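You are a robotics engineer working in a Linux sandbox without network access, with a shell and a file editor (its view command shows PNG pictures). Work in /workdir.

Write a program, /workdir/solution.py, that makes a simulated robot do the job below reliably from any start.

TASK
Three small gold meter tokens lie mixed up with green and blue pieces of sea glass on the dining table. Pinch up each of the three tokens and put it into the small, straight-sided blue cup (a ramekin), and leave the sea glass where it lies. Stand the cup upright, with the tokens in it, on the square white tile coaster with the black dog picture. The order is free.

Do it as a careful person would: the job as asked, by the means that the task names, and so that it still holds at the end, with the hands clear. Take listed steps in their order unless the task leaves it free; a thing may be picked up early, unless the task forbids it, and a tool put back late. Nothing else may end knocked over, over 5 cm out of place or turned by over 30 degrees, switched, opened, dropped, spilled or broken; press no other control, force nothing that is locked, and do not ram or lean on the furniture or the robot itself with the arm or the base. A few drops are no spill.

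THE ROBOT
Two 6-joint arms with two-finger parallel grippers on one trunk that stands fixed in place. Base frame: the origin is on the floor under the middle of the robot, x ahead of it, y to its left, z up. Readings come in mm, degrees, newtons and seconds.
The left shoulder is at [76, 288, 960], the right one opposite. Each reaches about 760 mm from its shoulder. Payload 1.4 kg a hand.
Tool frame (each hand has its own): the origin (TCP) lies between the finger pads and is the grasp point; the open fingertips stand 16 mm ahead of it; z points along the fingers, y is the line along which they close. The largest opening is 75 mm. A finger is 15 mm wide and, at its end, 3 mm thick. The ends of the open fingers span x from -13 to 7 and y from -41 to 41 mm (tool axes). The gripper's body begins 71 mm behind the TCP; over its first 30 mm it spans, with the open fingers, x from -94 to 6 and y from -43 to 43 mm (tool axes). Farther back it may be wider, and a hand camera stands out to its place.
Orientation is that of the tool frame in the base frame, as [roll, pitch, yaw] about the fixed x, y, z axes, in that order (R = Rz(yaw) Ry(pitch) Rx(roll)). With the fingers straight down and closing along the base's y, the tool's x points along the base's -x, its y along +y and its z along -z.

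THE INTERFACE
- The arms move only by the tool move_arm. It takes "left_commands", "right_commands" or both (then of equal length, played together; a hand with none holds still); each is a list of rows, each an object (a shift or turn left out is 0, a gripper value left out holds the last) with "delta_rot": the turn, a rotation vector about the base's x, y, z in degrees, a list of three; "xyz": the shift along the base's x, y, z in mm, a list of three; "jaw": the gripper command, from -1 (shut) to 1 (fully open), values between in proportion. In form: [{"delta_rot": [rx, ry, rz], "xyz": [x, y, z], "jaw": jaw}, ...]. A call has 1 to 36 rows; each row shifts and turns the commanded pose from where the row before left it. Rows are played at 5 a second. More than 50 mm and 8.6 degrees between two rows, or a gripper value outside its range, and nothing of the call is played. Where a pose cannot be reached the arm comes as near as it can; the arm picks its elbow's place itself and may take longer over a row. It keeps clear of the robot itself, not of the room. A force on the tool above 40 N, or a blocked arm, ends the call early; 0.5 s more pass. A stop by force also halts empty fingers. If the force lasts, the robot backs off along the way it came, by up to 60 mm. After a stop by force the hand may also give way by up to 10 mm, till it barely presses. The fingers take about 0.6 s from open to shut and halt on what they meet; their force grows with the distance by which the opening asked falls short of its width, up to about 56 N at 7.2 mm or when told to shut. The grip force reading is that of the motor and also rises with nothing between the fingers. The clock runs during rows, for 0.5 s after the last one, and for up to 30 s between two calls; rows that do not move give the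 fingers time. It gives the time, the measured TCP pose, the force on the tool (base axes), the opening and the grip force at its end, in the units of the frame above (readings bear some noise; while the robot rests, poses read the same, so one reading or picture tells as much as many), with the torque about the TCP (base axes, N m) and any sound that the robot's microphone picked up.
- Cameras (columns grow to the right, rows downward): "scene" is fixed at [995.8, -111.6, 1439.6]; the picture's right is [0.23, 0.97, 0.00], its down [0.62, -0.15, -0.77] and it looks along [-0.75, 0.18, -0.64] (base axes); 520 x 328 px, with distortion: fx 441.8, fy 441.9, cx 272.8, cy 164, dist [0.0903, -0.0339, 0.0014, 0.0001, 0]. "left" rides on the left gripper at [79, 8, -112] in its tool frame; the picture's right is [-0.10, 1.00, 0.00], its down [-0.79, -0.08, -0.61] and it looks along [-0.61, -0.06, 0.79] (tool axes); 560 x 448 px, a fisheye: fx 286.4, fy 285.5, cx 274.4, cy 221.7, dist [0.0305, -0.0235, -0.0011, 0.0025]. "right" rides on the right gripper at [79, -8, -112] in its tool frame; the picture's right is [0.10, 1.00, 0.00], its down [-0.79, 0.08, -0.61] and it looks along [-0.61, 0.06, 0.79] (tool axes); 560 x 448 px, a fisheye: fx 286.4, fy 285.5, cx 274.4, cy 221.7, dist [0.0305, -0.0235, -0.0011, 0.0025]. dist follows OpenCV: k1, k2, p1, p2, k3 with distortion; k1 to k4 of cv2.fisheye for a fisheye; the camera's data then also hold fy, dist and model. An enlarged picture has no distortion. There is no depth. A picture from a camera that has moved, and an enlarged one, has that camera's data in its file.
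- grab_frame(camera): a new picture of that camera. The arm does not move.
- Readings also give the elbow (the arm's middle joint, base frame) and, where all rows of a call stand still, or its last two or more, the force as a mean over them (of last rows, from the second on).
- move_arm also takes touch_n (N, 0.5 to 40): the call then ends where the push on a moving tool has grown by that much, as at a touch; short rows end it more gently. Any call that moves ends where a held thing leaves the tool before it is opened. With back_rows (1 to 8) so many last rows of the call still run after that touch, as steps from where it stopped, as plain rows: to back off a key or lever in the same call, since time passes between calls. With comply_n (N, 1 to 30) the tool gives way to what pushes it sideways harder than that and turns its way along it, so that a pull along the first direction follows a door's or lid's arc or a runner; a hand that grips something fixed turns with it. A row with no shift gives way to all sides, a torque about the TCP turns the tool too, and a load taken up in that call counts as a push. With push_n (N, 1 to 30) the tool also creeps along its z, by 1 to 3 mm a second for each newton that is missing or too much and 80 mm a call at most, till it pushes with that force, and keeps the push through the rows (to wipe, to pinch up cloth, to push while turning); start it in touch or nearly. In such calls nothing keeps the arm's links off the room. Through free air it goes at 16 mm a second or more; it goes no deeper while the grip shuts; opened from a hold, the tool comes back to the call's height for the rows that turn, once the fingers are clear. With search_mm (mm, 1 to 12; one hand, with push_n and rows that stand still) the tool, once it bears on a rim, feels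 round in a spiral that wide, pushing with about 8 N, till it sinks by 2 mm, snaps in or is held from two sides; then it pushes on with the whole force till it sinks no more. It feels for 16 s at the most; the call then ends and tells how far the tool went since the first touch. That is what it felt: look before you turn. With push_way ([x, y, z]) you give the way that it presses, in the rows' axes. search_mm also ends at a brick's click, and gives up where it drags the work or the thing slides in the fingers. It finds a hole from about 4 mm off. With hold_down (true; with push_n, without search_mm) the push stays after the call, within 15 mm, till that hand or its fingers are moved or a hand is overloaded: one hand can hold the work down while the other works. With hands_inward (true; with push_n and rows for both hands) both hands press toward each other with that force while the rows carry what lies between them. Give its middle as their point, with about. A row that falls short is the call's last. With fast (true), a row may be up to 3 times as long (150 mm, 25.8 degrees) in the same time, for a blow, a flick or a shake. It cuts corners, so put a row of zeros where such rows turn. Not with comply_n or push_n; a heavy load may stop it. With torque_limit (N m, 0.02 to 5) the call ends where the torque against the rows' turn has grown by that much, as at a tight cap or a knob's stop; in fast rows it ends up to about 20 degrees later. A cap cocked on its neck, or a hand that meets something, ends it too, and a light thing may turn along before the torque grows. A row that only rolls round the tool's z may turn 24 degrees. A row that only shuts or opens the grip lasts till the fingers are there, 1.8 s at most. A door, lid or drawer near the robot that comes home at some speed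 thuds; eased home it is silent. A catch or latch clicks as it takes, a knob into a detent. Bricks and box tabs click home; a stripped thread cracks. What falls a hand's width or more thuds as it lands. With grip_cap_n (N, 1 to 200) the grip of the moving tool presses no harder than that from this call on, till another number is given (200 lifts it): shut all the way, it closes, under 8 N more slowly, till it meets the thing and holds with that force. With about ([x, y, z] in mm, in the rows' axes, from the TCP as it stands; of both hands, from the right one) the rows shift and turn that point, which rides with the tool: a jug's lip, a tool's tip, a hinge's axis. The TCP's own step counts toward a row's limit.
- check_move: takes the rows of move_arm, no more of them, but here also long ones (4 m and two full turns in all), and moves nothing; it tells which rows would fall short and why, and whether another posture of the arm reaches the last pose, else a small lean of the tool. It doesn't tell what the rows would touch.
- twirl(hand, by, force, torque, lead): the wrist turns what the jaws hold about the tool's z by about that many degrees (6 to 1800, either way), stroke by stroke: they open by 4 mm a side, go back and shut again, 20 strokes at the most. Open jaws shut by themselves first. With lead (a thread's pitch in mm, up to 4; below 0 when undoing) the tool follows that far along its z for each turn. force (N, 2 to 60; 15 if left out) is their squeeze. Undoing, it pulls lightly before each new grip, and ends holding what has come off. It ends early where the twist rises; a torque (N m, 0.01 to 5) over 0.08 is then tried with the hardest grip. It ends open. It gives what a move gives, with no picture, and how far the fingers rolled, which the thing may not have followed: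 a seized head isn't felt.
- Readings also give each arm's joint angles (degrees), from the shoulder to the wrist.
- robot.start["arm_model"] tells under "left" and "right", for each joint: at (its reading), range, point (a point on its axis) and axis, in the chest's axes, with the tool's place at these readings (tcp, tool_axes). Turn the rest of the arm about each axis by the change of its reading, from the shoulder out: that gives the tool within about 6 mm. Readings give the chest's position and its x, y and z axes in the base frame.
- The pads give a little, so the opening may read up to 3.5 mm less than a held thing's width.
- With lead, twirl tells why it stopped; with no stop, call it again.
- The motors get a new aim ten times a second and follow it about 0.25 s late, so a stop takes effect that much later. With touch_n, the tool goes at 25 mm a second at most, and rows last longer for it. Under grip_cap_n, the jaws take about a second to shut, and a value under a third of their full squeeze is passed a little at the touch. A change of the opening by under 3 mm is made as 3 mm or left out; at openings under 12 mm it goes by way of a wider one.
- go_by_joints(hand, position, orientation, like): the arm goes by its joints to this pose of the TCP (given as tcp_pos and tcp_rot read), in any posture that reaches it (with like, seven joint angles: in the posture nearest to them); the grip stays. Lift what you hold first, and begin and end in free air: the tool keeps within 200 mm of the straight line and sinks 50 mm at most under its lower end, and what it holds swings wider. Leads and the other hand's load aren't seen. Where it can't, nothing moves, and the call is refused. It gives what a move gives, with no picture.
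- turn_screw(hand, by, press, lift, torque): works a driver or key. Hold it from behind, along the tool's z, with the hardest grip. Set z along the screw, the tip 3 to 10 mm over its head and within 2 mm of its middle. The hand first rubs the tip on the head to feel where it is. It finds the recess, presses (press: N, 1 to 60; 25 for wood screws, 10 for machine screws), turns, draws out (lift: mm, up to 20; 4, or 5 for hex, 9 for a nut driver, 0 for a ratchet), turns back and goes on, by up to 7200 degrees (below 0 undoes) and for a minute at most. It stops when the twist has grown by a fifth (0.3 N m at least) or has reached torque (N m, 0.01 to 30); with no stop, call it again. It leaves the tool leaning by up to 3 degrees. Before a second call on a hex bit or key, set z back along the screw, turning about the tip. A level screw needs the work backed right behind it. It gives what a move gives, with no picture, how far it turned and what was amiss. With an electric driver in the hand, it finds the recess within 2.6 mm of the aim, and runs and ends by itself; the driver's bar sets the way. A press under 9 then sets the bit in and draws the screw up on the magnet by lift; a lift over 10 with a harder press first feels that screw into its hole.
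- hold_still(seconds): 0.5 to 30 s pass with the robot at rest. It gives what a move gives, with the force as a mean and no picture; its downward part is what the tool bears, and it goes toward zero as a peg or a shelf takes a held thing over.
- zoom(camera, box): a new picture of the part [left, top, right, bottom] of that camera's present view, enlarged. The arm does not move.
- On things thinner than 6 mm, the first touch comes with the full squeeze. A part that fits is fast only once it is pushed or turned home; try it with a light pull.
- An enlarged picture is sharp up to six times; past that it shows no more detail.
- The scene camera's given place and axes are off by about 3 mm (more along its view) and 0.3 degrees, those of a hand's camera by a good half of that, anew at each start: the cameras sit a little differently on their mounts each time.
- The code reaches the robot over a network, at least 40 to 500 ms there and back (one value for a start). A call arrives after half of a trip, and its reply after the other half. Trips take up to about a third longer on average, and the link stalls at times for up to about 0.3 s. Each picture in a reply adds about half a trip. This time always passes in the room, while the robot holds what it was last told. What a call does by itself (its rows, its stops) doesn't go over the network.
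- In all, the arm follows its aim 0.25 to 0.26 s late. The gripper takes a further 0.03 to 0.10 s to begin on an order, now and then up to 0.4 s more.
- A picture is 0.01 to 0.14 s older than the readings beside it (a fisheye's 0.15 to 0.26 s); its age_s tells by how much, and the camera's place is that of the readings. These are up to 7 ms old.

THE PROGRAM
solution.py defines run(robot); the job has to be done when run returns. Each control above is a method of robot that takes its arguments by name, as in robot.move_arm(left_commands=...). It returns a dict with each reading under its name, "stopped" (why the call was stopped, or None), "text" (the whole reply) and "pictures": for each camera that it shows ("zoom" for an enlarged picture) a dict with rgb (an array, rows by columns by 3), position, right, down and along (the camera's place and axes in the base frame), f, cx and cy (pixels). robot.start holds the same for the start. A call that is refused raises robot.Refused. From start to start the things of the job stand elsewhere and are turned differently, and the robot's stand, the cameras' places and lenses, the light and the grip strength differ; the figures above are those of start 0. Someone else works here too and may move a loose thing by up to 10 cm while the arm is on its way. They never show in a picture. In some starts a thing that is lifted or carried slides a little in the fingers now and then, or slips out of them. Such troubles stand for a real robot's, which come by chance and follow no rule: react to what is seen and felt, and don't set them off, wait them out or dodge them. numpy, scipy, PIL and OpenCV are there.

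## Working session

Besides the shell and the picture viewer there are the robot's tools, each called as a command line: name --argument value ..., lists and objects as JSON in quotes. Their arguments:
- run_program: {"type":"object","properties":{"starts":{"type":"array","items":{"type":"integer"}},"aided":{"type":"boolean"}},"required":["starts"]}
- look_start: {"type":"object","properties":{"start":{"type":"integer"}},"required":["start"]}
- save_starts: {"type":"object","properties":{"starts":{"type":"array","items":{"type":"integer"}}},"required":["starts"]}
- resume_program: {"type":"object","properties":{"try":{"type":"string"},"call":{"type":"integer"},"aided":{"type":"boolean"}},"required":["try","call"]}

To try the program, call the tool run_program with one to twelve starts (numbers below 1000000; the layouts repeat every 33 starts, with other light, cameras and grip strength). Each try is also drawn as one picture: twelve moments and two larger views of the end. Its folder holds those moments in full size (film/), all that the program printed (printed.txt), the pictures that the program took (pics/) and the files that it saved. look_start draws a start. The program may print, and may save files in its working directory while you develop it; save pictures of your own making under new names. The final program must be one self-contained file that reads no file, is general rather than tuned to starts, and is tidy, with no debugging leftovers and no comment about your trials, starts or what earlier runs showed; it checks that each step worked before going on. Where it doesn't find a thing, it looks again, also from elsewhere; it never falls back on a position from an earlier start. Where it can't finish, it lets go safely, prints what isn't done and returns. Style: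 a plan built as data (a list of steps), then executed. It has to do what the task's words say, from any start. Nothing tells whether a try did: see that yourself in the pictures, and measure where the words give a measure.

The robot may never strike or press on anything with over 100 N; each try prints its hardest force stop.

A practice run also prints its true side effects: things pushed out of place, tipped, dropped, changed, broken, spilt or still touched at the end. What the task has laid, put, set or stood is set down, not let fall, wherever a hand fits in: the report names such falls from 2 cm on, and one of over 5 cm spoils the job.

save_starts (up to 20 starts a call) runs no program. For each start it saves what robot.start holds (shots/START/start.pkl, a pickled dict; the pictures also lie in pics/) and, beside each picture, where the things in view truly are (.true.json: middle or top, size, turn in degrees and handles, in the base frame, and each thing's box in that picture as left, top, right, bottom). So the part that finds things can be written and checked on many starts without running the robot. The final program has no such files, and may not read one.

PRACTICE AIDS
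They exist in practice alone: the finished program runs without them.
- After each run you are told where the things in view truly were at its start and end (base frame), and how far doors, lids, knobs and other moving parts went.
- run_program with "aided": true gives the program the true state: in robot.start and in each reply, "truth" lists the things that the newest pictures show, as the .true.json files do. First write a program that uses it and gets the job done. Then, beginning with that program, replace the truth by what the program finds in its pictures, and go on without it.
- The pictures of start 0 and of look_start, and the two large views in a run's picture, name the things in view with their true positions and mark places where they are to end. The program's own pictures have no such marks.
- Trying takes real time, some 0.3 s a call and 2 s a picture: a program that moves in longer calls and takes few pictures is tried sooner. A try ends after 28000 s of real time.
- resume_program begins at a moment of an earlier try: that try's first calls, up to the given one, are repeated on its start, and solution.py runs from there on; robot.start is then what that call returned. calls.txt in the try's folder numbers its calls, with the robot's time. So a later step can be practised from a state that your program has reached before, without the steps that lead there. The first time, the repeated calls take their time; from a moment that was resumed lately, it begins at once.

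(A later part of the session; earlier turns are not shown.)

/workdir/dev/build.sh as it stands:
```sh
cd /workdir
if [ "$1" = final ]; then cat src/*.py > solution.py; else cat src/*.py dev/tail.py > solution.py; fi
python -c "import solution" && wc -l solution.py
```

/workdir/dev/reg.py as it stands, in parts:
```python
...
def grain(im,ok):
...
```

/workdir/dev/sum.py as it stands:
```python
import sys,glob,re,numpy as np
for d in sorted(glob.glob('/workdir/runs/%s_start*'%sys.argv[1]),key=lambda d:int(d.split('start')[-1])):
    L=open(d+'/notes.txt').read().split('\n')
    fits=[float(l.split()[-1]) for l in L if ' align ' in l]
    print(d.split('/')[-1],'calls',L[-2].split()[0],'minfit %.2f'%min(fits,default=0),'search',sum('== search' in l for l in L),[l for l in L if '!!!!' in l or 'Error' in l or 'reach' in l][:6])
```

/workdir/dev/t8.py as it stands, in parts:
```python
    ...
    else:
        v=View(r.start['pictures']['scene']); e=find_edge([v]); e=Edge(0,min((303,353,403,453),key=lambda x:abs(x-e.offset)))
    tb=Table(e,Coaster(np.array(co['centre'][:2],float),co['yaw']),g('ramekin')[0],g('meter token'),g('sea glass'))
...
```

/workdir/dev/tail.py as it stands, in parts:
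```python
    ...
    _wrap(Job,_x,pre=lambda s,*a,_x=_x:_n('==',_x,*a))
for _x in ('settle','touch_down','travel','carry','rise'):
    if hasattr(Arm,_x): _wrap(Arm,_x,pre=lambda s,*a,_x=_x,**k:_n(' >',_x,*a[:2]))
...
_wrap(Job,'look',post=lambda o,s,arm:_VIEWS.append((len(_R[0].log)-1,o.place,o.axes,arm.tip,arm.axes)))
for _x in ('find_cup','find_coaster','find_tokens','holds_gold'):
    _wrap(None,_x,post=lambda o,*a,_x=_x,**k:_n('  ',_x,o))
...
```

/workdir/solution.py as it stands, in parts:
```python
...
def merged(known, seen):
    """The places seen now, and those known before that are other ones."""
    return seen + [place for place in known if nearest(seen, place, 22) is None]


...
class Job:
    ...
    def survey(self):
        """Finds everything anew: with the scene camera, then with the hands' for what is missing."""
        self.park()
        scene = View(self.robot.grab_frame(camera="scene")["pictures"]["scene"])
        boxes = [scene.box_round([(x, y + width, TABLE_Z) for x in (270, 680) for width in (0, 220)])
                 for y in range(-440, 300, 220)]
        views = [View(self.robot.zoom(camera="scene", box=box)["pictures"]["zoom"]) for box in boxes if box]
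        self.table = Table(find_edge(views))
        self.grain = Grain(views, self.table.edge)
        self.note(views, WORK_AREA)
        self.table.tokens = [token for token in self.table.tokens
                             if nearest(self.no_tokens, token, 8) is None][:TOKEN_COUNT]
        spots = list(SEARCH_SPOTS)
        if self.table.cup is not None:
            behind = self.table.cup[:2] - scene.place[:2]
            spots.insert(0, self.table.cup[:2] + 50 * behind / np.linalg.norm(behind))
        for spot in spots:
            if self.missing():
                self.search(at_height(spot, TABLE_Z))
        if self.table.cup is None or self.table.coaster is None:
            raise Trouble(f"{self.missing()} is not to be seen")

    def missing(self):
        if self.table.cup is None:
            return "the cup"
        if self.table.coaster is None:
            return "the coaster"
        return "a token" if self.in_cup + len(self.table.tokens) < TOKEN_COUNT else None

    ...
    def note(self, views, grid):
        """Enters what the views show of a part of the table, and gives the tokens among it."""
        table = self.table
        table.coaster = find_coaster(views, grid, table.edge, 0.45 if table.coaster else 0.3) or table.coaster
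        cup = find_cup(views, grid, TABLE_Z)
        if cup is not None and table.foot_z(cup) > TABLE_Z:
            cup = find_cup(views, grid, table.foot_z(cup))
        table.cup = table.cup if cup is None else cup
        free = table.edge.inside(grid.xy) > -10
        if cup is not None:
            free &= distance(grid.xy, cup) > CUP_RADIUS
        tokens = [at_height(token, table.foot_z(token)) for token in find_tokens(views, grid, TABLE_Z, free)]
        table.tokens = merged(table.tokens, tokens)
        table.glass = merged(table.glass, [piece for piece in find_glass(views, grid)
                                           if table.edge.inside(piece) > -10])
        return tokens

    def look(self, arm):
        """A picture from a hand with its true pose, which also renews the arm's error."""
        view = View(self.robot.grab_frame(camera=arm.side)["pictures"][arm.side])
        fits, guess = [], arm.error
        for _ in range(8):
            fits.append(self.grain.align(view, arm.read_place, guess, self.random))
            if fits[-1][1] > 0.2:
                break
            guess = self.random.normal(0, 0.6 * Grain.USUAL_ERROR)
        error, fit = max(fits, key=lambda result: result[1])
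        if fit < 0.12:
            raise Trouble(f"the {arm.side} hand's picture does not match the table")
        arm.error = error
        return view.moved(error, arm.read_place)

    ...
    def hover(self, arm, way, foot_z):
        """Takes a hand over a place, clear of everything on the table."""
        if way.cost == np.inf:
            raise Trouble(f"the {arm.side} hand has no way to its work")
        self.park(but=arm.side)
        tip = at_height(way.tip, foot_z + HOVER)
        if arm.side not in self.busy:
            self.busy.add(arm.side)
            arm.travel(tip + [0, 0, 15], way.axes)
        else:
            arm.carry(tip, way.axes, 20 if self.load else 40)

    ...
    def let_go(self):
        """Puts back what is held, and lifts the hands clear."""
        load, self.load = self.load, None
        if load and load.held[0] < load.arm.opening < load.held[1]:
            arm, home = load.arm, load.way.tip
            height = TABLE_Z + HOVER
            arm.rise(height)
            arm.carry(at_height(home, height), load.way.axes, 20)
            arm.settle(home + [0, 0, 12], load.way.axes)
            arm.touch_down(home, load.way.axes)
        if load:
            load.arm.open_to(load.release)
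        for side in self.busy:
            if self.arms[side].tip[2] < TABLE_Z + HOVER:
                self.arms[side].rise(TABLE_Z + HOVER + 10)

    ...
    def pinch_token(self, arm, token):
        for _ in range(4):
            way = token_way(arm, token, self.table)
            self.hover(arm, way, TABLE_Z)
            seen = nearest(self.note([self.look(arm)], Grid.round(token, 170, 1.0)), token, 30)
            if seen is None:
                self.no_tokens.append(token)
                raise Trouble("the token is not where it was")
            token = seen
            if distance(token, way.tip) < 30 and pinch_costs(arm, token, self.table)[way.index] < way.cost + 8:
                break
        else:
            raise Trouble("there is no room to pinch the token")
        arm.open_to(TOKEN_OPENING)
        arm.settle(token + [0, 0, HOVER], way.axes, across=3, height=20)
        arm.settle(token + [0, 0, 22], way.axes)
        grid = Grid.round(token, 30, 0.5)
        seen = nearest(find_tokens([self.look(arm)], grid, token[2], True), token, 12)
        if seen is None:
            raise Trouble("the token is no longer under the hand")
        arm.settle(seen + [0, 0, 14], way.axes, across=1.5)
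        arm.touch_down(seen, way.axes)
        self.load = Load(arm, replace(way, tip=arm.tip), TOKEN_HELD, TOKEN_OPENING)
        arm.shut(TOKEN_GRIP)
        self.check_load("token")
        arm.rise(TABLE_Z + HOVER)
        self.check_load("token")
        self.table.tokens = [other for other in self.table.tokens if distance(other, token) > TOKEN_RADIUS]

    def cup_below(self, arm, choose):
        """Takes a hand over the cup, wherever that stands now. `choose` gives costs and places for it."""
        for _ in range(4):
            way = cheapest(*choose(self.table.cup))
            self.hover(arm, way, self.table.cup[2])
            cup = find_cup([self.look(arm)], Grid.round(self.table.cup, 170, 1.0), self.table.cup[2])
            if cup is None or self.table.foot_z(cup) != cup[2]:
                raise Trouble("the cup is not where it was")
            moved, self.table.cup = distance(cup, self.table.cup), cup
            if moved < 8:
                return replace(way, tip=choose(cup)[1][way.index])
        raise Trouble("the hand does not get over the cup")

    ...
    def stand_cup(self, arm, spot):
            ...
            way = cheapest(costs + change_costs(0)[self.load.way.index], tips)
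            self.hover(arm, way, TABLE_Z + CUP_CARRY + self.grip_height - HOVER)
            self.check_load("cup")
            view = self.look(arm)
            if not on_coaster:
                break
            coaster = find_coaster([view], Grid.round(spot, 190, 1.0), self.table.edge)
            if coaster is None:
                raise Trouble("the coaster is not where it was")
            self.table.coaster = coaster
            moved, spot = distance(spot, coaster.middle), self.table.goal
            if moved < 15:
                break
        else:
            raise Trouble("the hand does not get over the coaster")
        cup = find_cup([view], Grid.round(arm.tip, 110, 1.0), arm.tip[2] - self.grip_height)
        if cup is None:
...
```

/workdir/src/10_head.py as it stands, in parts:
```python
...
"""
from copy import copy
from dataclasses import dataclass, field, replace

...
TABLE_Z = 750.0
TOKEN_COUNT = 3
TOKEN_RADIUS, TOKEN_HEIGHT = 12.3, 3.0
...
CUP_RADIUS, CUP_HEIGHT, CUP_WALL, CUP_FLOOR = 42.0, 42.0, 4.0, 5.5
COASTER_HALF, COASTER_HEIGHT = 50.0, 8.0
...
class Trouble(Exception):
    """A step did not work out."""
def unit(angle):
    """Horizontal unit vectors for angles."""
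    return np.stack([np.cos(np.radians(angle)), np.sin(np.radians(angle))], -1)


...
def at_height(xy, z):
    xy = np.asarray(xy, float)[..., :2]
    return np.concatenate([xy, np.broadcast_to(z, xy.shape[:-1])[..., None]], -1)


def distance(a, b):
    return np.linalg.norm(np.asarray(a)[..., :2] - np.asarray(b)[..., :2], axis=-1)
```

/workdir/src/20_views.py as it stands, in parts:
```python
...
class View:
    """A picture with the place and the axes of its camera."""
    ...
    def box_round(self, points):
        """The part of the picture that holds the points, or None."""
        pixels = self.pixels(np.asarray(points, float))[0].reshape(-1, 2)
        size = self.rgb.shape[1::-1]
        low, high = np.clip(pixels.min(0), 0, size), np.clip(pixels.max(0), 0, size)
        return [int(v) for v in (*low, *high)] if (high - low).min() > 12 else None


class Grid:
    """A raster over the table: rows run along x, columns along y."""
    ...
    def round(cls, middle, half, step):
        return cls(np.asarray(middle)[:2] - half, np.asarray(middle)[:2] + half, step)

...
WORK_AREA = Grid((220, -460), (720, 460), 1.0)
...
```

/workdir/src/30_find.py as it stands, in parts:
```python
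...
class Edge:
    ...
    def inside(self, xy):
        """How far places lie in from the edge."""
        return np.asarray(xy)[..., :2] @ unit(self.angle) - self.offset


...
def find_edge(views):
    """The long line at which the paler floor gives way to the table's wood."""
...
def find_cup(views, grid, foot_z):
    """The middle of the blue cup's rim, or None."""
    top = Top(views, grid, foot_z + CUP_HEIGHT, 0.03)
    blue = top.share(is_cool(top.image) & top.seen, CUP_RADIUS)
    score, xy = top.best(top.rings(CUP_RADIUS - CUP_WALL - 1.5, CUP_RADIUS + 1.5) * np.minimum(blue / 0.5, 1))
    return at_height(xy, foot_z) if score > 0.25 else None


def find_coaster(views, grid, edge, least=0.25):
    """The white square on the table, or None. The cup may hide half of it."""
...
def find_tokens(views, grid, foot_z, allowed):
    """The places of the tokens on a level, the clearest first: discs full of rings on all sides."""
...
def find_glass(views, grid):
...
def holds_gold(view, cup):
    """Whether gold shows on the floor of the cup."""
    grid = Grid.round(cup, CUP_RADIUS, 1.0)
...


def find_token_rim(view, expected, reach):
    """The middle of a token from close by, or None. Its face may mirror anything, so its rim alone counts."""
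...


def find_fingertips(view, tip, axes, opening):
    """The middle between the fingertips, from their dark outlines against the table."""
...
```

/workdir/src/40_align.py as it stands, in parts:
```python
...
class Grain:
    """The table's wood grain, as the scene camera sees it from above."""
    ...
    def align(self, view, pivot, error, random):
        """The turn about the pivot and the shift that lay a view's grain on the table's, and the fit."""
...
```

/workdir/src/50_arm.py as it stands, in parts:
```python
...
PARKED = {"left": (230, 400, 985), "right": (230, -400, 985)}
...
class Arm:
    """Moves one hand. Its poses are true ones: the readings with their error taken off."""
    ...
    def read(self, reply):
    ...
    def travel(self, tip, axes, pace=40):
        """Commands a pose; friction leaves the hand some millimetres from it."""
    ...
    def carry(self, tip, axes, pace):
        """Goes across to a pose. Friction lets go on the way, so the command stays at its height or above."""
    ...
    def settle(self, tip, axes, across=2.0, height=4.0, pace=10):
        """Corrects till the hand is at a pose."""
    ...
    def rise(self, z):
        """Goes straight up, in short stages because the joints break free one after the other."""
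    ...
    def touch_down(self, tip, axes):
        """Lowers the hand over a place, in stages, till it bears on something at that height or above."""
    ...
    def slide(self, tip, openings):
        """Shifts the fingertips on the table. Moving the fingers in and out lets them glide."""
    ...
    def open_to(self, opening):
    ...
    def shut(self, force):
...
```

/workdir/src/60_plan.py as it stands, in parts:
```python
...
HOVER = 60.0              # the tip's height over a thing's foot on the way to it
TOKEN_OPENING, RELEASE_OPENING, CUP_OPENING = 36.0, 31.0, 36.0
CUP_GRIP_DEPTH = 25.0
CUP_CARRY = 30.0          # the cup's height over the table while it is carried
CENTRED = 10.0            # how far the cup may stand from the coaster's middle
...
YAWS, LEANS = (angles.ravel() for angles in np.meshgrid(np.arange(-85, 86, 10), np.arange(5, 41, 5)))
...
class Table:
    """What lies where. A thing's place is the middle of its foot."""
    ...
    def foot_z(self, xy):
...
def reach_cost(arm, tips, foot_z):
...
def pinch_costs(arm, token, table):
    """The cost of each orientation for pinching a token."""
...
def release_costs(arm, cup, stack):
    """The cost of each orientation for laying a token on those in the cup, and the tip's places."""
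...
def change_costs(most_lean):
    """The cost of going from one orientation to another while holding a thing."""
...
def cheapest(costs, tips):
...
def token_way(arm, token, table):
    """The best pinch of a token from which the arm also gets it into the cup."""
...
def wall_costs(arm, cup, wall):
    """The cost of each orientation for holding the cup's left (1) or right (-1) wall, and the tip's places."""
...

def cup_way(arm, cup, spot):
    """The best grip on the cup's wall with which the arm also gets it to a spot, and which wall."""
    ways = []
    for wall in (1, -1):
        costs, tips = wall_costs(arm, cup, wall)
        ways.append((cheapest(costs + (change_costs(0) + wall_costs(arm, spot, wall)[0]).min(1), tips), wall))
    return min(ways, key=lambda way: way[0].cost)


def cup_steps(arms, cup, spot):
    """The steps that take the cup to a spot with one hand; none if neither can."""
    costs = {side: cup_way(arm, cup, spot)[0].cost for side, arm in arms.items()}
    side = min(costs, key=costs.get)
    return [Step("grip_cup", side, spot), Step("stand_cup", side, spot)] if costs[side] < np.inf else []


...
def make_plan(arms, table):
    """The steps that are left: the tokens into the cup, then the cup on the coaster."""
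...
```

```bash
cd /workdir; cat > src/70_job.py <<'EOF'


# ----------------------------------------------------------------- the steps

FINGERTIP_BOX = [200, 100, 350, 250]    # the part of a hand's picture round its fingertips
SEARCH_SPOTS = [(x, y) for x in (400, 500) for y in (0, 130, -130, 260, -260)]
ATTEMPTS = 12


@dataclass
class Grip:
    """How a kind of thing is held."""
    name: str
    force: float
    widths: tuple     # the openings between which the thing is in the fingers
    release: float
    carry_z: float    # the tip's height while the thing is carried


TOKEN_GRIP = Grip("token", 25, (19, 28), RELEASE_OPENING, TABLE_Z + HOVER)
CUP_GRIP = Grip("cup", 45, (0.8, 14), CUP_OPENING, TABLE_Z + CUP_CARRY + CUP_HEIGHT - CUP_GRIP_DEPTH)


@dataclass
class Load:
    """What a hand holds, and where and how it was taken."""
    arm: Arm
    grip: Grip
    way: Way
    wall: int = 0

    @property
    def held(self):
        return self.grip.widths[0] < self.arm.opening < self.grip.widths[1]

    def check(self):
        if not self.held:
            raise Trouble(f"the {self.grip.name} is not in the fingers")


def nearest(places, place, within):
    return min((other for other in places if distance(other, place) < within),
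               key=lambda other: distance(other, place), default=None)


def merged(known, seen):
    """The places seen now, and those known before that are other ones."""
    return seen + [place for place in known if nearest(seen, place, 22) is None]


class Job:
    def __init__(self, robot):
        self.robot = robot
        self.arms = {side: Arm(robot, side) for side in PARKED}
        self.busy = set(self.arms)    # the arms that are not parked
        self.random = np.random.default_rng(0)
        self.table = self.grain = self.load = None
        self.no_tokens = []           # places at which a close look showed no token
        self.misses = []
        self.in_cup = 0
        self.lost = 0                 # tokens that a search of the whole table did not show

    # Looking

    def survey(self):
        """Finds everything anew: with the scene camera, then with the hands' for what is missing."""
        self.park()
        scene = View(self.robot.grab_frame(camera="scene")["pictures"]["scene"])
        boxes = [scene.box_round([(x, y + width, TABLE_Z) for x in (270, 680) for width in (0, 220)])
                 for y in range(-440, 300, 220)]
        views = [View(self.robot.zoom(camera="scene", box=box)["pictures"]["zoom"]) for box in boxes if box]
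        table = self.table = Table(find_edge(views), misses=self.misses)
        self.grain = Grain(views, table.edge)
        self.note(views, WORK_AREA)
        table.tokens = [token for token in table.tokens if nearest(self.no_tokens, token, 8) is None][:TOKEN_COUNT]
        spots = list(SEARCH_SPOTS)
        if table.cup is not None:
            behind = table.cup[:2] - scene.place[:2]
            spots.insert(0, table.cup[:2] + 50 * behind / np.linalg.norm(behind))
        for spot in spots:
            if table.cup is None or table.coaster is None or self.unseen() > self.lost:
                self.search(at_height(spot, TABLE_Z))
        self.lost = self.unseen()
        if table.cup is None or table.coaster is None:
            raise Trouble("the cup or the coaster is not to be seen")

    def unseen(self):
        """How many tokens are neither on the table nor known to be in the cup."""
        return max(TOKEN_COUNT - self.in_cup - len(self.table.tokens), 0)

    def search(self, spot):
        ways = {arm: cheapest(reach_cost(arm, spot, TABLE_Z + 30) + np.abs(LEANS - 10) / 4, spot)
                for arm in self.arms.values()}
        arm = min(ways, key=lambda arm: ways[arm].cost)
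        if ways[arm].cost < np.inf:
            self.hover(arm, ways[arm], TABLE_Z + 30 + HOVER)
            self.note([self.look(arm)], Grid.round(spot, 190, 1.0))

    def note(self, views, grid):
        """Enters what the views show of a part of the table, and gives the tokens among it."""
        table = self.table
        table.coaster = find_coaster(views, grid, table.edge, 0.45 if table.coaster else 0.3) or table.coaster
        cup = find_cup(views, grid, TABLE_Z)
        if cup is not None and table.foot_z(cup) > TABLE_Z:
            cup = find_cup(views, grid, table.foot_z(cup))
        table.cup = table.cup if cup is None else cup
        free = table.edge.inside(grid.xy) > -10
        if cup is not None:
            free &= distance(grid.xy, cup) > CUP_RADIUS
        tokens = [at_height(token, table.foot_z(token)) for token in find_tokens(views, grid, TABLE_Z, free)]
        table.tokens = merged(table.tokens, tokens)
        table.glass = [piece for piece in merged(table.glass, find_glass(views, grid))
                       if table.edge.inside(piece) > -10 and nearest(table.tokens, piece, 14) is None]
        return tokens

    def look(self, arm):
        """A picture from a hand with its true pose, which also renews the arm's error."""
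        view = View(self.robot.grab_frame(camera=arm.side)["pictures"][arm.side])
        fits, guess = [], arm.error
        for _ in range(8):
            fits.append(self.grain.align(view, arm.read_place, guess, self.random))
            if fits[-1][1] > 0.2:
                break
            guess = self.random.normal(0, 0.6 * Grain.USUAL_ERROR)
        error, fit = max(fits, key=lambda result: result[1])
        if fit < 0.12:
            raise Trouble(f"the {arm.side} hand's picture does not match the table")
        arm.error = error
        return view.moved(error, arm.read_place)

    def undone(self):
        """What of the job is not seen to be done."""
        table, items = self.table, []
        if table is None or table.cup is None or table.coaster is None:
            return ["the cup or the coaster was not found"]
        if table.tokens:
            items.append(f"{len(table.tokens)} token(s) still lie on the table")
        if self.unseen():
            items.append(f"{self.unseen()} token(s) are not on the table and were not seen to go into the cup")
        if distance(table.cup, table.goal) > CENTRED:
            items.append("the cup does not stand on the middle of the coaster")
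        return items

    # Moving

    def park(self, but=None):
        for side in sorted(self.busy - {but}):
            self.arms[side].park()
            self.busy.remove(side)

    def hover(self, arm, way, z):
        """Takes a hand over a place, clear of everything on the table."""
        if way.cost == np.inf:
            raise Trouble(f"the {arm.side} hand has no way to its work")
        self.park(but=arm.side)
        if arm.side not in self.busy:
            self.busy.add(arm.side)
            arm.travel(at_height(way.tip, z + 15), way.axes)
        else:
            arm.carry(at_height(way.tip, z), way.axes, 20 if self.load else 40)
        if self.load:
            self.load.check()

    def take(self, load):
        """Shuts the fingers on a thing and lifts it."""
        self.load = load
        load.arm.shut(load.grip.force)
        load.check()
        load.arm.rise(load.grip.carry_z)
        load.check()

    def release(self):
        load, self.load = self.load, None
        load.arm.open_to(load.grip.release)

    def let_go(self):
        """Puts back what is held, and lifts the hands clear."""
        if self.load:
            arm, home, carry_z = self.load.arm, self.load.way, self.load.grip.carry_z
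            with suppress(Trouble):
                if self.load.held:
                    if distance(arm.tip, home.tip) > 8:
                        arm.rise(carry_z)
                        arm.carry(at_height(home.tip, carry_z), home.axes, 20)
                    arm.touch_down(home.tip, home.axes)
            self.release()
        for side in self.busy:
            self.arms[side].rise(TABLE_Z + COASTER_HEIGHT + HOVER)

    def token_below(self, arm, token):
        """Takes a hand over a token, turned so that the fingers have room beside it."""
        for _ in range(4):
            way = token_way(arm, token, self.table)
            self.hover(arm, way, self.table.cup[2] + HOVER)
            view = self.look(arm)
            seen = nearest(self.note([view], Grid.round(token, 170, 1.0)), token, 25)
            if seen is None and nearest(self.table.glass, token, 25) is None:
                seen = find_token_rim(view, token, 20)
            if seen is None:
                self.no_tokens.append(token)
                raise Trouble("the token is not where it was")
            token, self.table.tokens = seen, merged(self.table.tokens, [seen])
            if pinch_costs(arm, token, self.table)[way.index] < way.cost + 8:
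                return replace(way, tip=token)
        raise Trouble("there is no room to pinch the token")

    def straddle(self, arm, way):
        """Sets the fingertips on the table, one on each side of the token's middle."""
        arm.open_to(TOKEN_OPENING)
        arm.settle(way.tip + [0, 0, HOVER], way.axes, across=3, height=20)
        arm.settle(way.tip + [0, 0, 22], way.axes, across=2.5)
        token = find_token_rim(self.look(arm), way.tip, 12)
        if token is None:
            raise Trouble("the token is no longer under the hand")
        arm.touch_down(token, way.axes)
        view = View(self.robot.zoom(camera=arm.side, box=FINGERTIP_BOX)["pictures"]["zoom"])
        view = view.moved(arm.error, arm.read_place)
        token = find_token_rim(view, at_height(arm.tip, token[2]), 14)
        if token is None:
            raise Trouble("the token is not between the fingers")
        off = token - find_fingertips(view, arm.tip, arm.axes, arm.opening)
        ahead = at_height(unit(YAWS[way.index]) * (LEANS[way.index] - 20) / 8, 0)
        arm.slide(arm.tip + off + ahead, [RELEASE_OPENING, TOKEN_OPENING] * 3)

    def cup_seen(self, view):
        """Renews the cup's place from a hand's picture, and tells how far that is from the one before."""
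        before = self.table.cup
        cup = find_cup([view], Grid.round(before, 170, 1.0), before[2])
        if cup is None:
            raise Trouble("the cup is not where it was")
        moved = distance(cup, before)
        self.table.cup = at_height(cup, before[2] if moved < 20 else self.table.foot_z(cup))
        return moved

    def cup_below(self, arm, costs_at):
        """Takes a hand over the cup, turned as is best by the costs and the tips that a function gives."""
        for _ in range(4):
            before = self.table.cup
            way = cheapest(*costs_at(before))
            self.hover(arm, way, before[2] + HOVER)
            if self.cup_seen(self.look(arm)) < 8:
                return replace(way, tip=way.tip + self.table.cup - before)
        raise Trouble("the cup does not stay in its place")

    def spot_below(self, arm, spot):
        """Carries the cup over a spot. One on the coaster follows the coaster."""
        for _ in range(4):
            costs, tips = wall_costs(arm, spot, self.load.wall)
            way = cheapest(costs + change_costs(0)[self.load.way.index], tips)
            self.hover(arm, way, CUP_GRIP.carry_z)
            view, before = self.look(arm), spot
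            if spot[2] > TABLE_Z:
                coaster = find_coaster([view], Grid.round(spot, 190, 1.0), self.table.edge)
                if coaster is None:
                    raise Trouble("the coaster is not where it was")
                self.table.coaster = coaster
                spot = self.table.goal
            if distance(spot, before) < 15:
                return replace(way, tip=way.tip + spot - before), spot
        raise Trouble("the coaster does not stay in its place")

    # The steps of a plan

    def pinch_token(self, arm, token):
        way = token_way(arm, token, self.table)
        try:
            way = self.token_below(arm, token)
            self.straddle(arm, way)
            self.take(Load(arm, TOKEN_GRIP, replace(way, tip=arm.tip)))
        except Trouble:
            self.misses.append((arm.side, way))
            raise
        self.table.tokens = [other for other in self.table.tokens if distance(other, way.tip) > TOKEN_RADIUS]

    def lay_token_in_cup(self, arm, _):
        def costs_at(cup):
            costs, tips = release_costs(arm, cup, min(self.in_cup, TOKEN_COUNT - 1))
            return costs + change_costs(15)[self.load.way.index], tips

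        way = self.cup_below(arm, costs_at)
        arm.settle(at_height(way.tip, self.table.cup[2] + HOVER), way.axes, height=12)
        arm.settle(way.tip + [0, 0, 14], way.axes, across=3)
        arm.settle(way.tip, way.axes, across=3, height=3, pace=5)
        self.load.check()
        self.release()
        arm.rise(self.table.cup[2] + HOVER + 5)
        view = self.look(arm)
        if self.cup_seen(view) > 12 or not holds_gold(view, self.table.cup):
            raise Trouble("the token does not show in the cup")
        self.in_cup += 1

    def grip_cup(self, arm, spot):
        wall = cup_way(arm, self.table.cup, spot)[1]
        way = self.cup_below(arm, lambda cup: carry_costs(arm, cup, spot, wall))
        arm.open_to(CUP_OPENING)
        arm.settle(at_height(way.tip, self.table.cup[2] + HOVER), way.axes, height=12)
        arm.settle(way.tip + [0, 0, 10], way.axes, across=3)
        arm.settle(way.tip, way.axes, height=3, pace=5)
        self.take(Load(arm, CUP_GRIP, way, wall))

    def stand_cup(self, arm, spot):
        way, spot = self.spot_below(arm, spot)
        arm.settle(at_height(way.tip, CUP_GRIP.carry_z), way.axes, height=12)
        self.load.check()
        arm.touch_down(way.tip, way.axes)
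        self.release()
        arm.rise(spot[2] + HOVER + 5)
        self.table.cup = spot
        if self.cup_seen(self.look(arm)) > 20:
            raise Trouble("the cup does not stand where it was set down")


def run(robot):
    job = Job(robot)
    for _ in range(ATTEMPTS):
        try:
            job.let_go()
            job.survey()
            plan = make_plan(job.arms, job.table)
            if not plan:
                break
            for step in plan:
                getattr(job, step.action)(job.arms[step.side], step.place)
        except (Trouble, robot.Refused) as trouble:
            print(f"Looking and planning anew: {trouble}.")
    with suppress(Trouble, robot.Refused):
        job.let_go()
        job.park()
    undone = job.undone()
    print("Not done: " + "; ".join(undone) if undone else "The tokens are in the cup, which stands on the coaster.")
EOF
python - <<'EOF'
import re
p='/workdir/src/10_head.py'; s=open(p).read()
s=s.replace("from copy import copy\n","from contextlib import suppress\nfrom copy import copy\n"); open(p,'w').write(s)
p='/workdir/src/60_plan.py'; s=open(p).read()
old=s[s.index("def cup_way("):s.index("def cup_steps(")]
new='''def carry_costs(arm, cup, spot, wall):
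    """As wall_costs, with the cost of also getting the cup to a spot."""
    costs, tips = wall_costs(arm, cup, wall)
    return costs + (change_costs(0) + wall_costs(arm, spot, wall)[0]).min(1), tips


def cup_way(arm, cup, spot):
    """The best grip on the cup's wall with which the arm also gets it to a spot, and which wall."""
    ways = [(cheapest(*carry_costs(arm, cup, spot, wall)), wall) for wall in (1, -1)]
    return min(ways, key=lambda way: way[0].cost)


'''
s=s.replace(old,new); open(p,'w').write(s)
p='/workdir/dev/tail.py'; s=open(p).read()
s=s.replace("'carry','rise')","'carry','rise','slide')").replace("'find_tokens','holds_gold')","'find_tokens','holds_gold','find_token_rim','find_fingertips')"); open(p,'w').write(s)
EOF
sh dev/build.sh; python dev/t8.py
```

```text
1148 solution.py
0 r:y35,l15,c5 r:y-5,l15,c9 l:y-15,l20,c8 CUPr:y35,l15,w1,c0 2.1
1 r:y25,l10,c3 l:y-45,l15,c6 l:y-15,l15,c7 CUPr:y35,l15,w1,c1 2.1
2 r:y35,l20,c8 r:y-25,l20,c13 r:y25,l20,c20 CUPr:y25,l15,w-1,c1 2.2
3 r:y35,l15,c6 l:y-25,l15,c6 l:y-25,l20,c10 CUPr:y15,l15,w-1,c1 2.1
4 r:y25,l10,c4 r:y15,l10,c4 l:y-25,l20,c8 CUPr:y25,l15,w-1,c0 2.2
5 r:y25,l15,c5 r:y5,l15,c7 l:y-25,l15,c6 CUPr:y25,l15,w-1,c1 2.1
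6 r:y25,l10,c4 r:y15,l10,c4 l:y-15,l25,c12 CUPr:y35,l15,w1,c1 2.1
7 r:y25,l15,c5 r:y35,l15,c5 l:y-25,l20,c8 CUPr:y35,l15,w1,c1 2.2
8 l:y-35,l15,c5 l:y-25,l15,c5 r:y5,l15,c7 CUPr:y25,l15,w-1,c1 2.2
9 r:y45,l10,c3 r:y55,l10,c3 l:y-25,l15,c7 CUPr:y35,l15,w1,c1 2.2
10 r:y45,l10,c4 r:y45,l10,c5 r:y35,l20,c8 CUPr:y35,l15,w1,c0 2.2
11 l:y-15,l15,c7 l:y-35,l20,c11 l:y-85,l25,c27 CUPr:y15,l40,w-1,c19 2.1
12 r:y35,l15,c5 l:y-25,l15,c7 l:y-85,l25,c24 CUPr:y35,l15,w1,c0 2.2
13 r:y35,l10,c4 r:y15,l10,c5 r:y45,l15,c8 CUPr:y15,l15,w-1,c1 2.2
14 r:y35,l15,c7 l:y-55,l15,c9 l:y-15,l15,c7 CUPr:y5,l20,w-1,c5 2.2
15 l:y-35,l15,c8 l:y-25,l15,c8 l:y-5,l15,c9 CUPr:y15,l35,w-1,c12 2.2
16 l:y-45,l15,c7 l:y-35,l20,c8 l:y-35,l30,c29 CUPr:y15,l25,w-1,c6 2.3
17 r:y15,l15,c7 r:y25,l25,c12 l:y-75,l25,c22 CUPr:y5,l15,w-1,c2 2.2
18 r:y25,l10,c4 l:y-25,l15,c6 l:y-35,l15,c6 CUPr:y35,l15,w1,c1 2.3
19 l:y-25,l15,c7 l:y-25,l15,c7 l:y-15,l25,c14 CUPr:y5,l15,w-1,c2 2.3
20 l:y-35,l15,c7 l:y-25,l15,c8 r:y45,l25,c17 CUPr:y35,l15,w1,c1 2.3
21 r:y5,l15,c9 r:y5,l15,c10 l:y-25,l20,c13 CUPr:y5,l20,w-1,c5 2.3
22 r:y15,l15,c8 r:y-5,l20,c11 l:y-15,l25,c22 CUPr:y5,l20,w-1,c4 2.3
23 l:y-65,l10,c5 l:y-45,l20,c8 r:y25,l30,c22 CUPr:y25,l15,w-1,c1 2.2
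24 r:y35,l15,c5 r:y45,l20,c8 l:y-25,l30,c22 CUPr:y15,l15,w-1,c1 2.3
25 r:y45,l15,c5 r:y15,l10,c5 l:y-35,l15,c5 CUPr:y35,l15,w1,c1 2.2
26 r:y35,l15,c4 r:y45,l15,c6 l:y-35,l15,c6 CUPr:y35,l15,w1,c1 2.3
27 r:y45,l15,c5 l:y-35,l15,c6 l:y-15,l15,c7 CUPr:y15,l15,w-1,c1 2.3
28 r:y45,l10,c4 r:y65,l10,c5 l:y-25,l20,c12 CUPr:y35,l15,w1,c1 2.3
29 r:y15,l15,c8 r:y45,l20,c11 l:y-15,l15,c10 CUPr:y5,l20,w-1,c4 2.3
30 l:y-25,l15,c12 l:y-15,l20,c14 l:y15,l30,c30 CUPr:y15,l35,w-1,c12 2.3
31 r:y15,l10,c3 r:y25,l10,c4 r:y15,l10,c4 CUPr:y35,l15,w1,c1 2.3
32 r:y35,l15,c5 r:y35,l15,c5 r:y45,l20,c9 CUPr:y15,l15,w-1,c1 2.3
```

run_program --starts '[2,11,12,16,17,30]'

```text
start 2: the program ran to its end; ended at 393 s after 261 calls; force stops 0; side effects: none; picture: runs/010_start2/film.png
truly, at the start (base frame, mm): meter token middle [314.0, -62.0, 751.0], turned 127.0 degrees; ramekin middle [390.0, -47.0, 771.0], turned 119.0 degrees; meter token middle [320.0, -15.0, 751.0], turned 177.0 degrees; meter token middle [497.0, -16.0, 751.0], turned 94.0 degrees; tile coaster middle [371.0, -289.0, 754.0], turned 15.0 degrees; sea glass middle [349.0, 110.0, 754.0], turned 180.0 degrees; sea glass middle [491.0, 60.0, 754.0], turned 180.0 degrees; sea glass middle [521.0, -80.0, 754.0], turned 180.0 degrees; candle lid middle [700.0, -200.0, 852.0], turned 180.0 degrees; jar candle middle [700.0, -200.0, 800.0], turned 180.0 degrees
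truly, at the end (base frame, mm): meter token middle [369.0, -310.0, 768.0], turned 31.0 degrees; ramekin middle [368.0, -292.0, 779.0], turned 103.0 degrees; meter token middle [366.0, -280.0, 765.0], turned 149.0 degrees; meter token middle [370.0, -296.0, 768.0], turned 76.0 degrees; tile coaster middle [371.0, -289.0, 754.0], turned 15.0 degrees; sea glass middle [349.0, 110.0, 754.0], turned 180.0 degrees; remote control battery flap middle [602.0, 450.0, 768.0], turned to -0.0 degrees (shut 0.0, open 125.0)
truly, parts that move: remote control battery flap turns from 0 (shut) to 125 (open) degrees: -0 at the start, -0 to -0 on the way, -0 at the end; front charger bay slides from 0 (shut) to 0 (open) mm: -0 at the start, -0 to -0 on the way, -0 at the end; back charger bay slides from 0 (shut) to 0 (open) mm: -0 at the start, -0 to -0 on the way, -0 at the end; lighter switch slides from 0 (shut) to 10 (open) mm: 0 at the start, 0 to 0 on the way, 0 at the end; remote control channel up button slides from 0 (shut) to 2 (open) mm: -0 at the start, -0 to -0 on the way, -0 at the end; remote control channel down button slides from 0 (shut) to 2 (open) mm: -0 at the start, -0 to -0 on the way, -0 at the end; remote control power button slides from 0 (shut) to 2 (open) mm: -0 at the start, -0 to -0 on the way, -0 at the end
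Looking and planning anew: the right arm was stopped: stopped in row 3 (right hand): the held thing left the tool; the commanded pose is now the measured one.
Looking and planning anew: the token is not in the fingers.
Looking and planning anew: the left arm was stopped: stopped in row 10 (left hand): the held thing left the tool; the commanded pose is now the measured one.
Not done: 1 token(s) are not on the table and were not seen to go into the cup

start 11: the program ran to its end; ended at 216 s after 169 calls; force stops 0; side effects: none; picture: runs/010_start11/film.png
truly, at the start (base frame, mm): meter token middle [506.0, 14.0, 751.0], turned 89.0 degrees; ramekin middle [559.0, 88.0, 771.0], turned -85.0 degrees; meter token middle [558.0, 159.0, 751.0], turned 34.0 degrees; meter token middle [540.0, 211.0, 751.0], turned -77.0 degrees; tile coaster middle [536.0, -207.0, 754.0], turned 45.0 degrees; sea glass middle [499.0, 160.0, 754.0], turned -180.0 degrees; sea glass middle [641.0, 111.0, 754.0], turned -180.0 degrees
truly, at the end (base frame, mm): meter token middle [537.0, -207.0, 768.0], turned 77.0 degrees; ramekin middle [542.0, -210.0, 779.0], turned -96.0 degrees; meter token middle [541.0, -212.0, 771.0], turned 71.0 degrees; tile coaster middle [536.0, -207.0, 754.0], turned 45.0 degrees; sea glass middle [499.0, 160.0, 754.0], turned -180.0 degrees
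truly, parts that move: back charger bay slides from 0 (shut) to 0 (open) mm: -0 at the start, -0 to -0 on the way, -0 at the end; front charger bay slides from 0 (shut) to 0 (open) mm: -0 at the start, -0 to -0 on the way, -0 at the end; remote control battery flap turns from 0 (shut) to 125 (open) degrees: -0 at the start, -0 to -0 on the way, -0 at the end; remote control channel up button slides from 0 (shut) to 2 (open) mm: -0 at the start, -0 to -0 on the way, -0 at the end; lighter switch slides from 0 (shut) to 10 (open) mm: 0 at the start, 0 to 0 on the way, 0 at the end
The tokens are in the cup, which stands on the coaster.

start 12: the program ran to its end; ended at 299 s after 199 calls; force stops 0; side effects: none; picture: runs/010_start12/film.png
truly, at the start (base frame, mm): meter token middle [371.0, -7.0, 751.0], turned 154.0 degrees; ramekin middle [480.0, -40.0, 771.0], turned 180.0 degrees; meter token middle [491.0, 32.0, 751.0], turned -101.0 degrees; meter token middle [449.0, 122.0, 751.0], turned -103.0 degrees; tile coaster middle [445.0, -176.0, 754.0], turned -109.0 degrees; sea glass middle [399.0, 110.0, 754.0], turned 180.0 degrees; sea glass middle [541.0, 60.0, 754.0], turned 180.0 degrees; sea glass middle [571.0, -80.0, 754.0], turned 180.0 degrees
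truly, at the end (base frame, mm): meter token middle [427.0, -179.0, 765.0], turned 138.0 degrees; ramekin middle [440.0, -174.0, 779.0], turned 165.0 degrees; meter token middle [444.0, -168.0, 770.0], turned -93.0 degrees; meter token middle [443.0, -170.0, 768.0], turned -123.0 degrees; tile coaster middle [445.0, -176.0, 754.0], turned -109.0 degrees; sea glass middle [399.0, 110.0, 754.0], turned 180.0 degrees
truly, parts that move: back charger bay slides from 0 (shut) to 0 (open) mm: -0 at the start, -0 to -0 on the way, -0 at the end; front charger bay slides from 0 (shut) to 0 (open) mm: -0 at the start, -0 to -0 on the way, -0 at the end; remote control battery flap turns from 0 (shut) to 125 (open) degrees: -0 at the start, -0 to -0 on the way, -0 at the end; lighter switch slides from 0 (shut) to 10 (open) mm: 0 at the start, 0 to 0 on the way, 0 at the end; remote control channel up button slides from 0 (shut) to 2 (open) mm: -0 at the start, -0 to -0 on the way, -0 at the end
Looking and planning anew: the token is not in the fingers.
Not done: 1 token(s) still lie on the table

start 16: the program ran to its end; ended at 389 s after 302 calls; force stops 0; side effects: none; picture: runs/010_start16/film.png
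truly, at the start (base frame, mm): meter token middle [455.0, 95.0, 751.0], turned 61.0 degrees; ramekin middle [506.0, 19.0, 771.0], turned 0.0 degrees; meter token middle [420.0, -13.0, 751.0], turned -61.0 degrees; meter token middle [538.0, 88.0, 751.0], turned 7.0 degrees; tile coaster middle [450.0, -138.0, 754.0], turned -116.0 degrees; sea glass middle [449.0, 160.0, 754.0], turned 180.0 degrees; sea glass middle [591.0, 110.0, 754.0], turned 180.0 degrees; sea glass middle [621.0, -30.0, 754.0], turned 180.0 degrees
truly, at the end (base frame, mm): meter token middle [444.0, -141.0, 768.0], turned 68.0 degrees; ramekin middle [448.0, -144.0, 779.0], turned -2.0 degrees; meter token middle [443.0, -131.0, 765.0], turned -52.0 degrees; meter token middle [440.0, -141.0, 771.0], turned 174.0 degrees; tile coaster middle [450.0, -138.0, 754.0], turned -116.0 degrees; sea glass middle [449.0, 160.0, 754.0], turned 180.0 degrees
truly, parts that move: back charger bay slides from 0 (shut) to 0 (open) mm: -0 at the start, -0 to -0 on the way, -0 at the end; front charger bay slides from 0 (shut) to 0 (open) mm: -0 at the start, -0 to -0 on the way, -0 at the end; lighter switch slides from 0 (shut) to 10 (open) mm: 0 at the start, 0 to 0 on the way, 0 at the end; remote control battery flap turns from 0 (shut) to 125 (open) degrees: -0 at the start, -0 to -0 on the way, -0 at the end
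Looking and planning anew: the left hand does not come up.
Looking and planning anew: the token is not in the fingers.
Looking and planning anew: the token is not in the fingers.
The tokens are in the cup, which stands on the coaster.

start 17: the program ran to its end; ended at 223 s after 164 calls; force stops 0; side effects: none; picture: runs/010_start17/film.png
truly, at the start (base frame, mm): meter token middle [515.0, 32.0, 751.0], turned -54.0 degrees; ramekin middle [516.0, -46.0, 771.0], turned -12.0 degrees; meter token middle [416.0, -75.0, 751.0], turned -12.0 degrees; meter token middle [476.0, 34.0, 751.0], turned 12.0 degrees; tile coaster middle [480.0, -224.0, 754.0], turned 129.0 degrees; sea glass middle [449.0, 110.0, 754.0], turned -180.0 degrees; sea glass middle [591.0, 61.0, 754.0], turned -180.0 degrees; sea glass middle [621.0, -80.0, 754.0], turned -180.0 degrees
truly, at the end (base frame, mm): meter token middle [482.0, -231.0, 771.0], turned -68.0 degrees; ramekin middle [479.0, -227.0, 779.0], turned -9.0 degrees; meter token middle [475.0, -232.0, 765.0], turned -8.0 degrees; meter token middle [482.0, -228.0, 768.0], turned 27.0 degrees; tile coaster middle [480.0, -224.0, 754.0], turned 129.0 degrees; sea glass middle [449.0, 110.0, 754.0], turned -180.0 degrees
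truly, parts that move: back charger bay slides from 0 (shut) to 0 (open) mm: -0 at the start, -0 to -0 on the way, -0 at the end; front charger bay slides from 0 (shut) to 0 (open) mm: -0 at the start, -0 to -0 on the way, -0 at the end; lighter switch slides from 0 (shut) to 10 (open) mm: 0 at the start, 0 to 0 on the way, 0 at the end
The tokens are in the cup, which stands on the coaster.

start 30: the program ran to its end; ended at 394 s after 241 calls; force stops 0; side effects: token on the floor; picture: runs/010_start30/film.png
truly, at the start (base frame, mm): meter token middle [499.0, -2.0, 751.0], turned 27.0 degrees; ramekin middle [563.0, 25.0, 771.0], turned -175.0 degrees; meter token middle [473.0, 85.0, 751.0], turned 62.0 degrees; meter token middle [559.0, 218.0, 751.0], turned 58.0 degrees; tile coaster middle [525.0, -193.0, 754.0], turned 96.0 degrees; sea glass middle [499.0, 160.0, 754.0], turned 180.0 degrees; sea glass middle [641.0, 110.0, 754.0], turned 180.0 degrees; sea glass middle [671.0, -30.0, 754.0], turned 180.0 degrees
truly, at the end (base frame, mm): meter token middle [523.0, -195.0, 768.0], turned 35.0 degrees; ramekin middle [524.0, -195.0, 779.0], turned -170.0 degrees; meter token middle [-361.0, -403.0, 1.0], turned -18.0 degrees; tile coaster middle [525.0, -193.0, 754.0], turned 96.0 degrees; sea glass middle [499.0, 160.0, 754.0], turned 180.0 degrees
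truly, parts that move: back charger bay slides from 0 (shut) to 0 (open) mm: -0 at the start, -0 to -0 on the way, -0 at the end; front charger bay slides from 0 (shut) to 0 (open) mm: -0 at the start, -0 to -0 on the way, -0 at the end; lighter switch slides from 0 (shut) to 10 (open) mm: 0 at the start, 0 to 0 on the way, 0 at the end; remote control battery flap turns from 0 (shut) to 125 (open) degrees: -0 at the start, -0 to -0 on the way, -0 at the end; remote control channel up button slides from 0 (shut) to 2 (open) mm: -0 at the start, -0 to -0 on the way, -0 at the end; remote control channel down button slides from 0 (shut) to 2 (open) mm: -0 at the start, -0 to -0 on the way, -0 at the end
Looking and planning anew: the left arm was stopped: stopped in row 1 (left hand): the held thing left the tool; the commanded pose is now the measured one.
Looking and planning anew: the left arm was stopped: stopped in row 1 (left hand): the held thing left the tool; the commanded pose is now the measured one.
Not done: 1 token(s) are not on the table and were not seen to go into the cup
```

```bash
cd /workdir; python dev/sum.py 010; grep -n '!!!!' runs/010_start30/notes.txt
```

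```text
010_start2 calls 261 minfit 0.32 search 14 ['35 !!!! the right arm was stopped: stopped in row 3 (right hand): the held thing left the tool; the commanded pose is now the measured one', '65 !!!! the token is not in the fingers', '193 !!!! the left arm was stopped: stopped in row 10 (left hand): the held thing left the tool; the commanded pose is now the measured one']
010_start11 calls 169 minfit 0.31 search 0 []
010_start12 calls 199 minfit 0.38 search 0 ['112 !!!! the token is not in the fingers']
010_start16 calls 302 minfit 0.06 search 0 ['119     tip [585.4, 79.0, 777.2] y-25 l19.8 r0.2 lag [-7.5, 2.3, -17.8] F [-0.0, -0.0, -3.0] w 22.80 24.20  left hand out of reach, approached as far as the arm can', '121     tip [588.0, 77.5, 793.3] y-25 l21.0 r0.1 lag [2.0, 1.2, -8.0] F [0.0, 0.0, -3.0] w 22.80 23.90  left hand out of reach, approached as far as the arm can', '122     tip [584.8, 78.6, 801.0] y-25 l20.6 r0.1 lag [-2.1, 1.6, -4.3] F [-1.0, -0.0, -0.0] w 22.80 23.70  left hand out of reach, approached as far as the arm can', '123     tip [584.8, 78.9, 800.8] y-25 l20.6 r0.1 lag [-2.1, 1.9, -9.3] F [0.0, -0.0, -1.0] w 22.80 24.00  left hand out of reach, approached as far as the arm can', '124     tip [581.6, 79.3, 796.6] y-25 l19.7 r0.1 lag [-5.0, 2.2, -13.4] F [1.0, 0.0, -4.0] w 22.80 24.20  left hand out of reach, approached as far as the arm can', '125     tip [584.8, 78.5, 806.6] y-25 l20.8 r0.1 lag [-2.1, 1.5, -2.1] F [1.0, -1.0, -3.0] w 22.80 23.30  left hand out of reach, approached as far as the arm can']
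010_start17 calls 164 minfit 0.38 search 0 []
010_start30 calls 241 minfit 0.31 search 17 ['27 !!!! the left arm was stopped: stopped in row 1 (left hand): the held thing left the tool; the commanded pose is now the measured one', '102 !!!! the left arm was stopped: stopped in row 1 (left hand): the held thing left the tool; the commanded pose is now the measured one']
45:27 !!!! the left arm was stopped: stopped in row 1 (left hand): the held thing left the tool; the commanded pose is now the measured one
157:102 !!!! the left arm was stopped: stopped in row 1 (left hand): the held thing left the tool; the commanded pose is now the measured one
```

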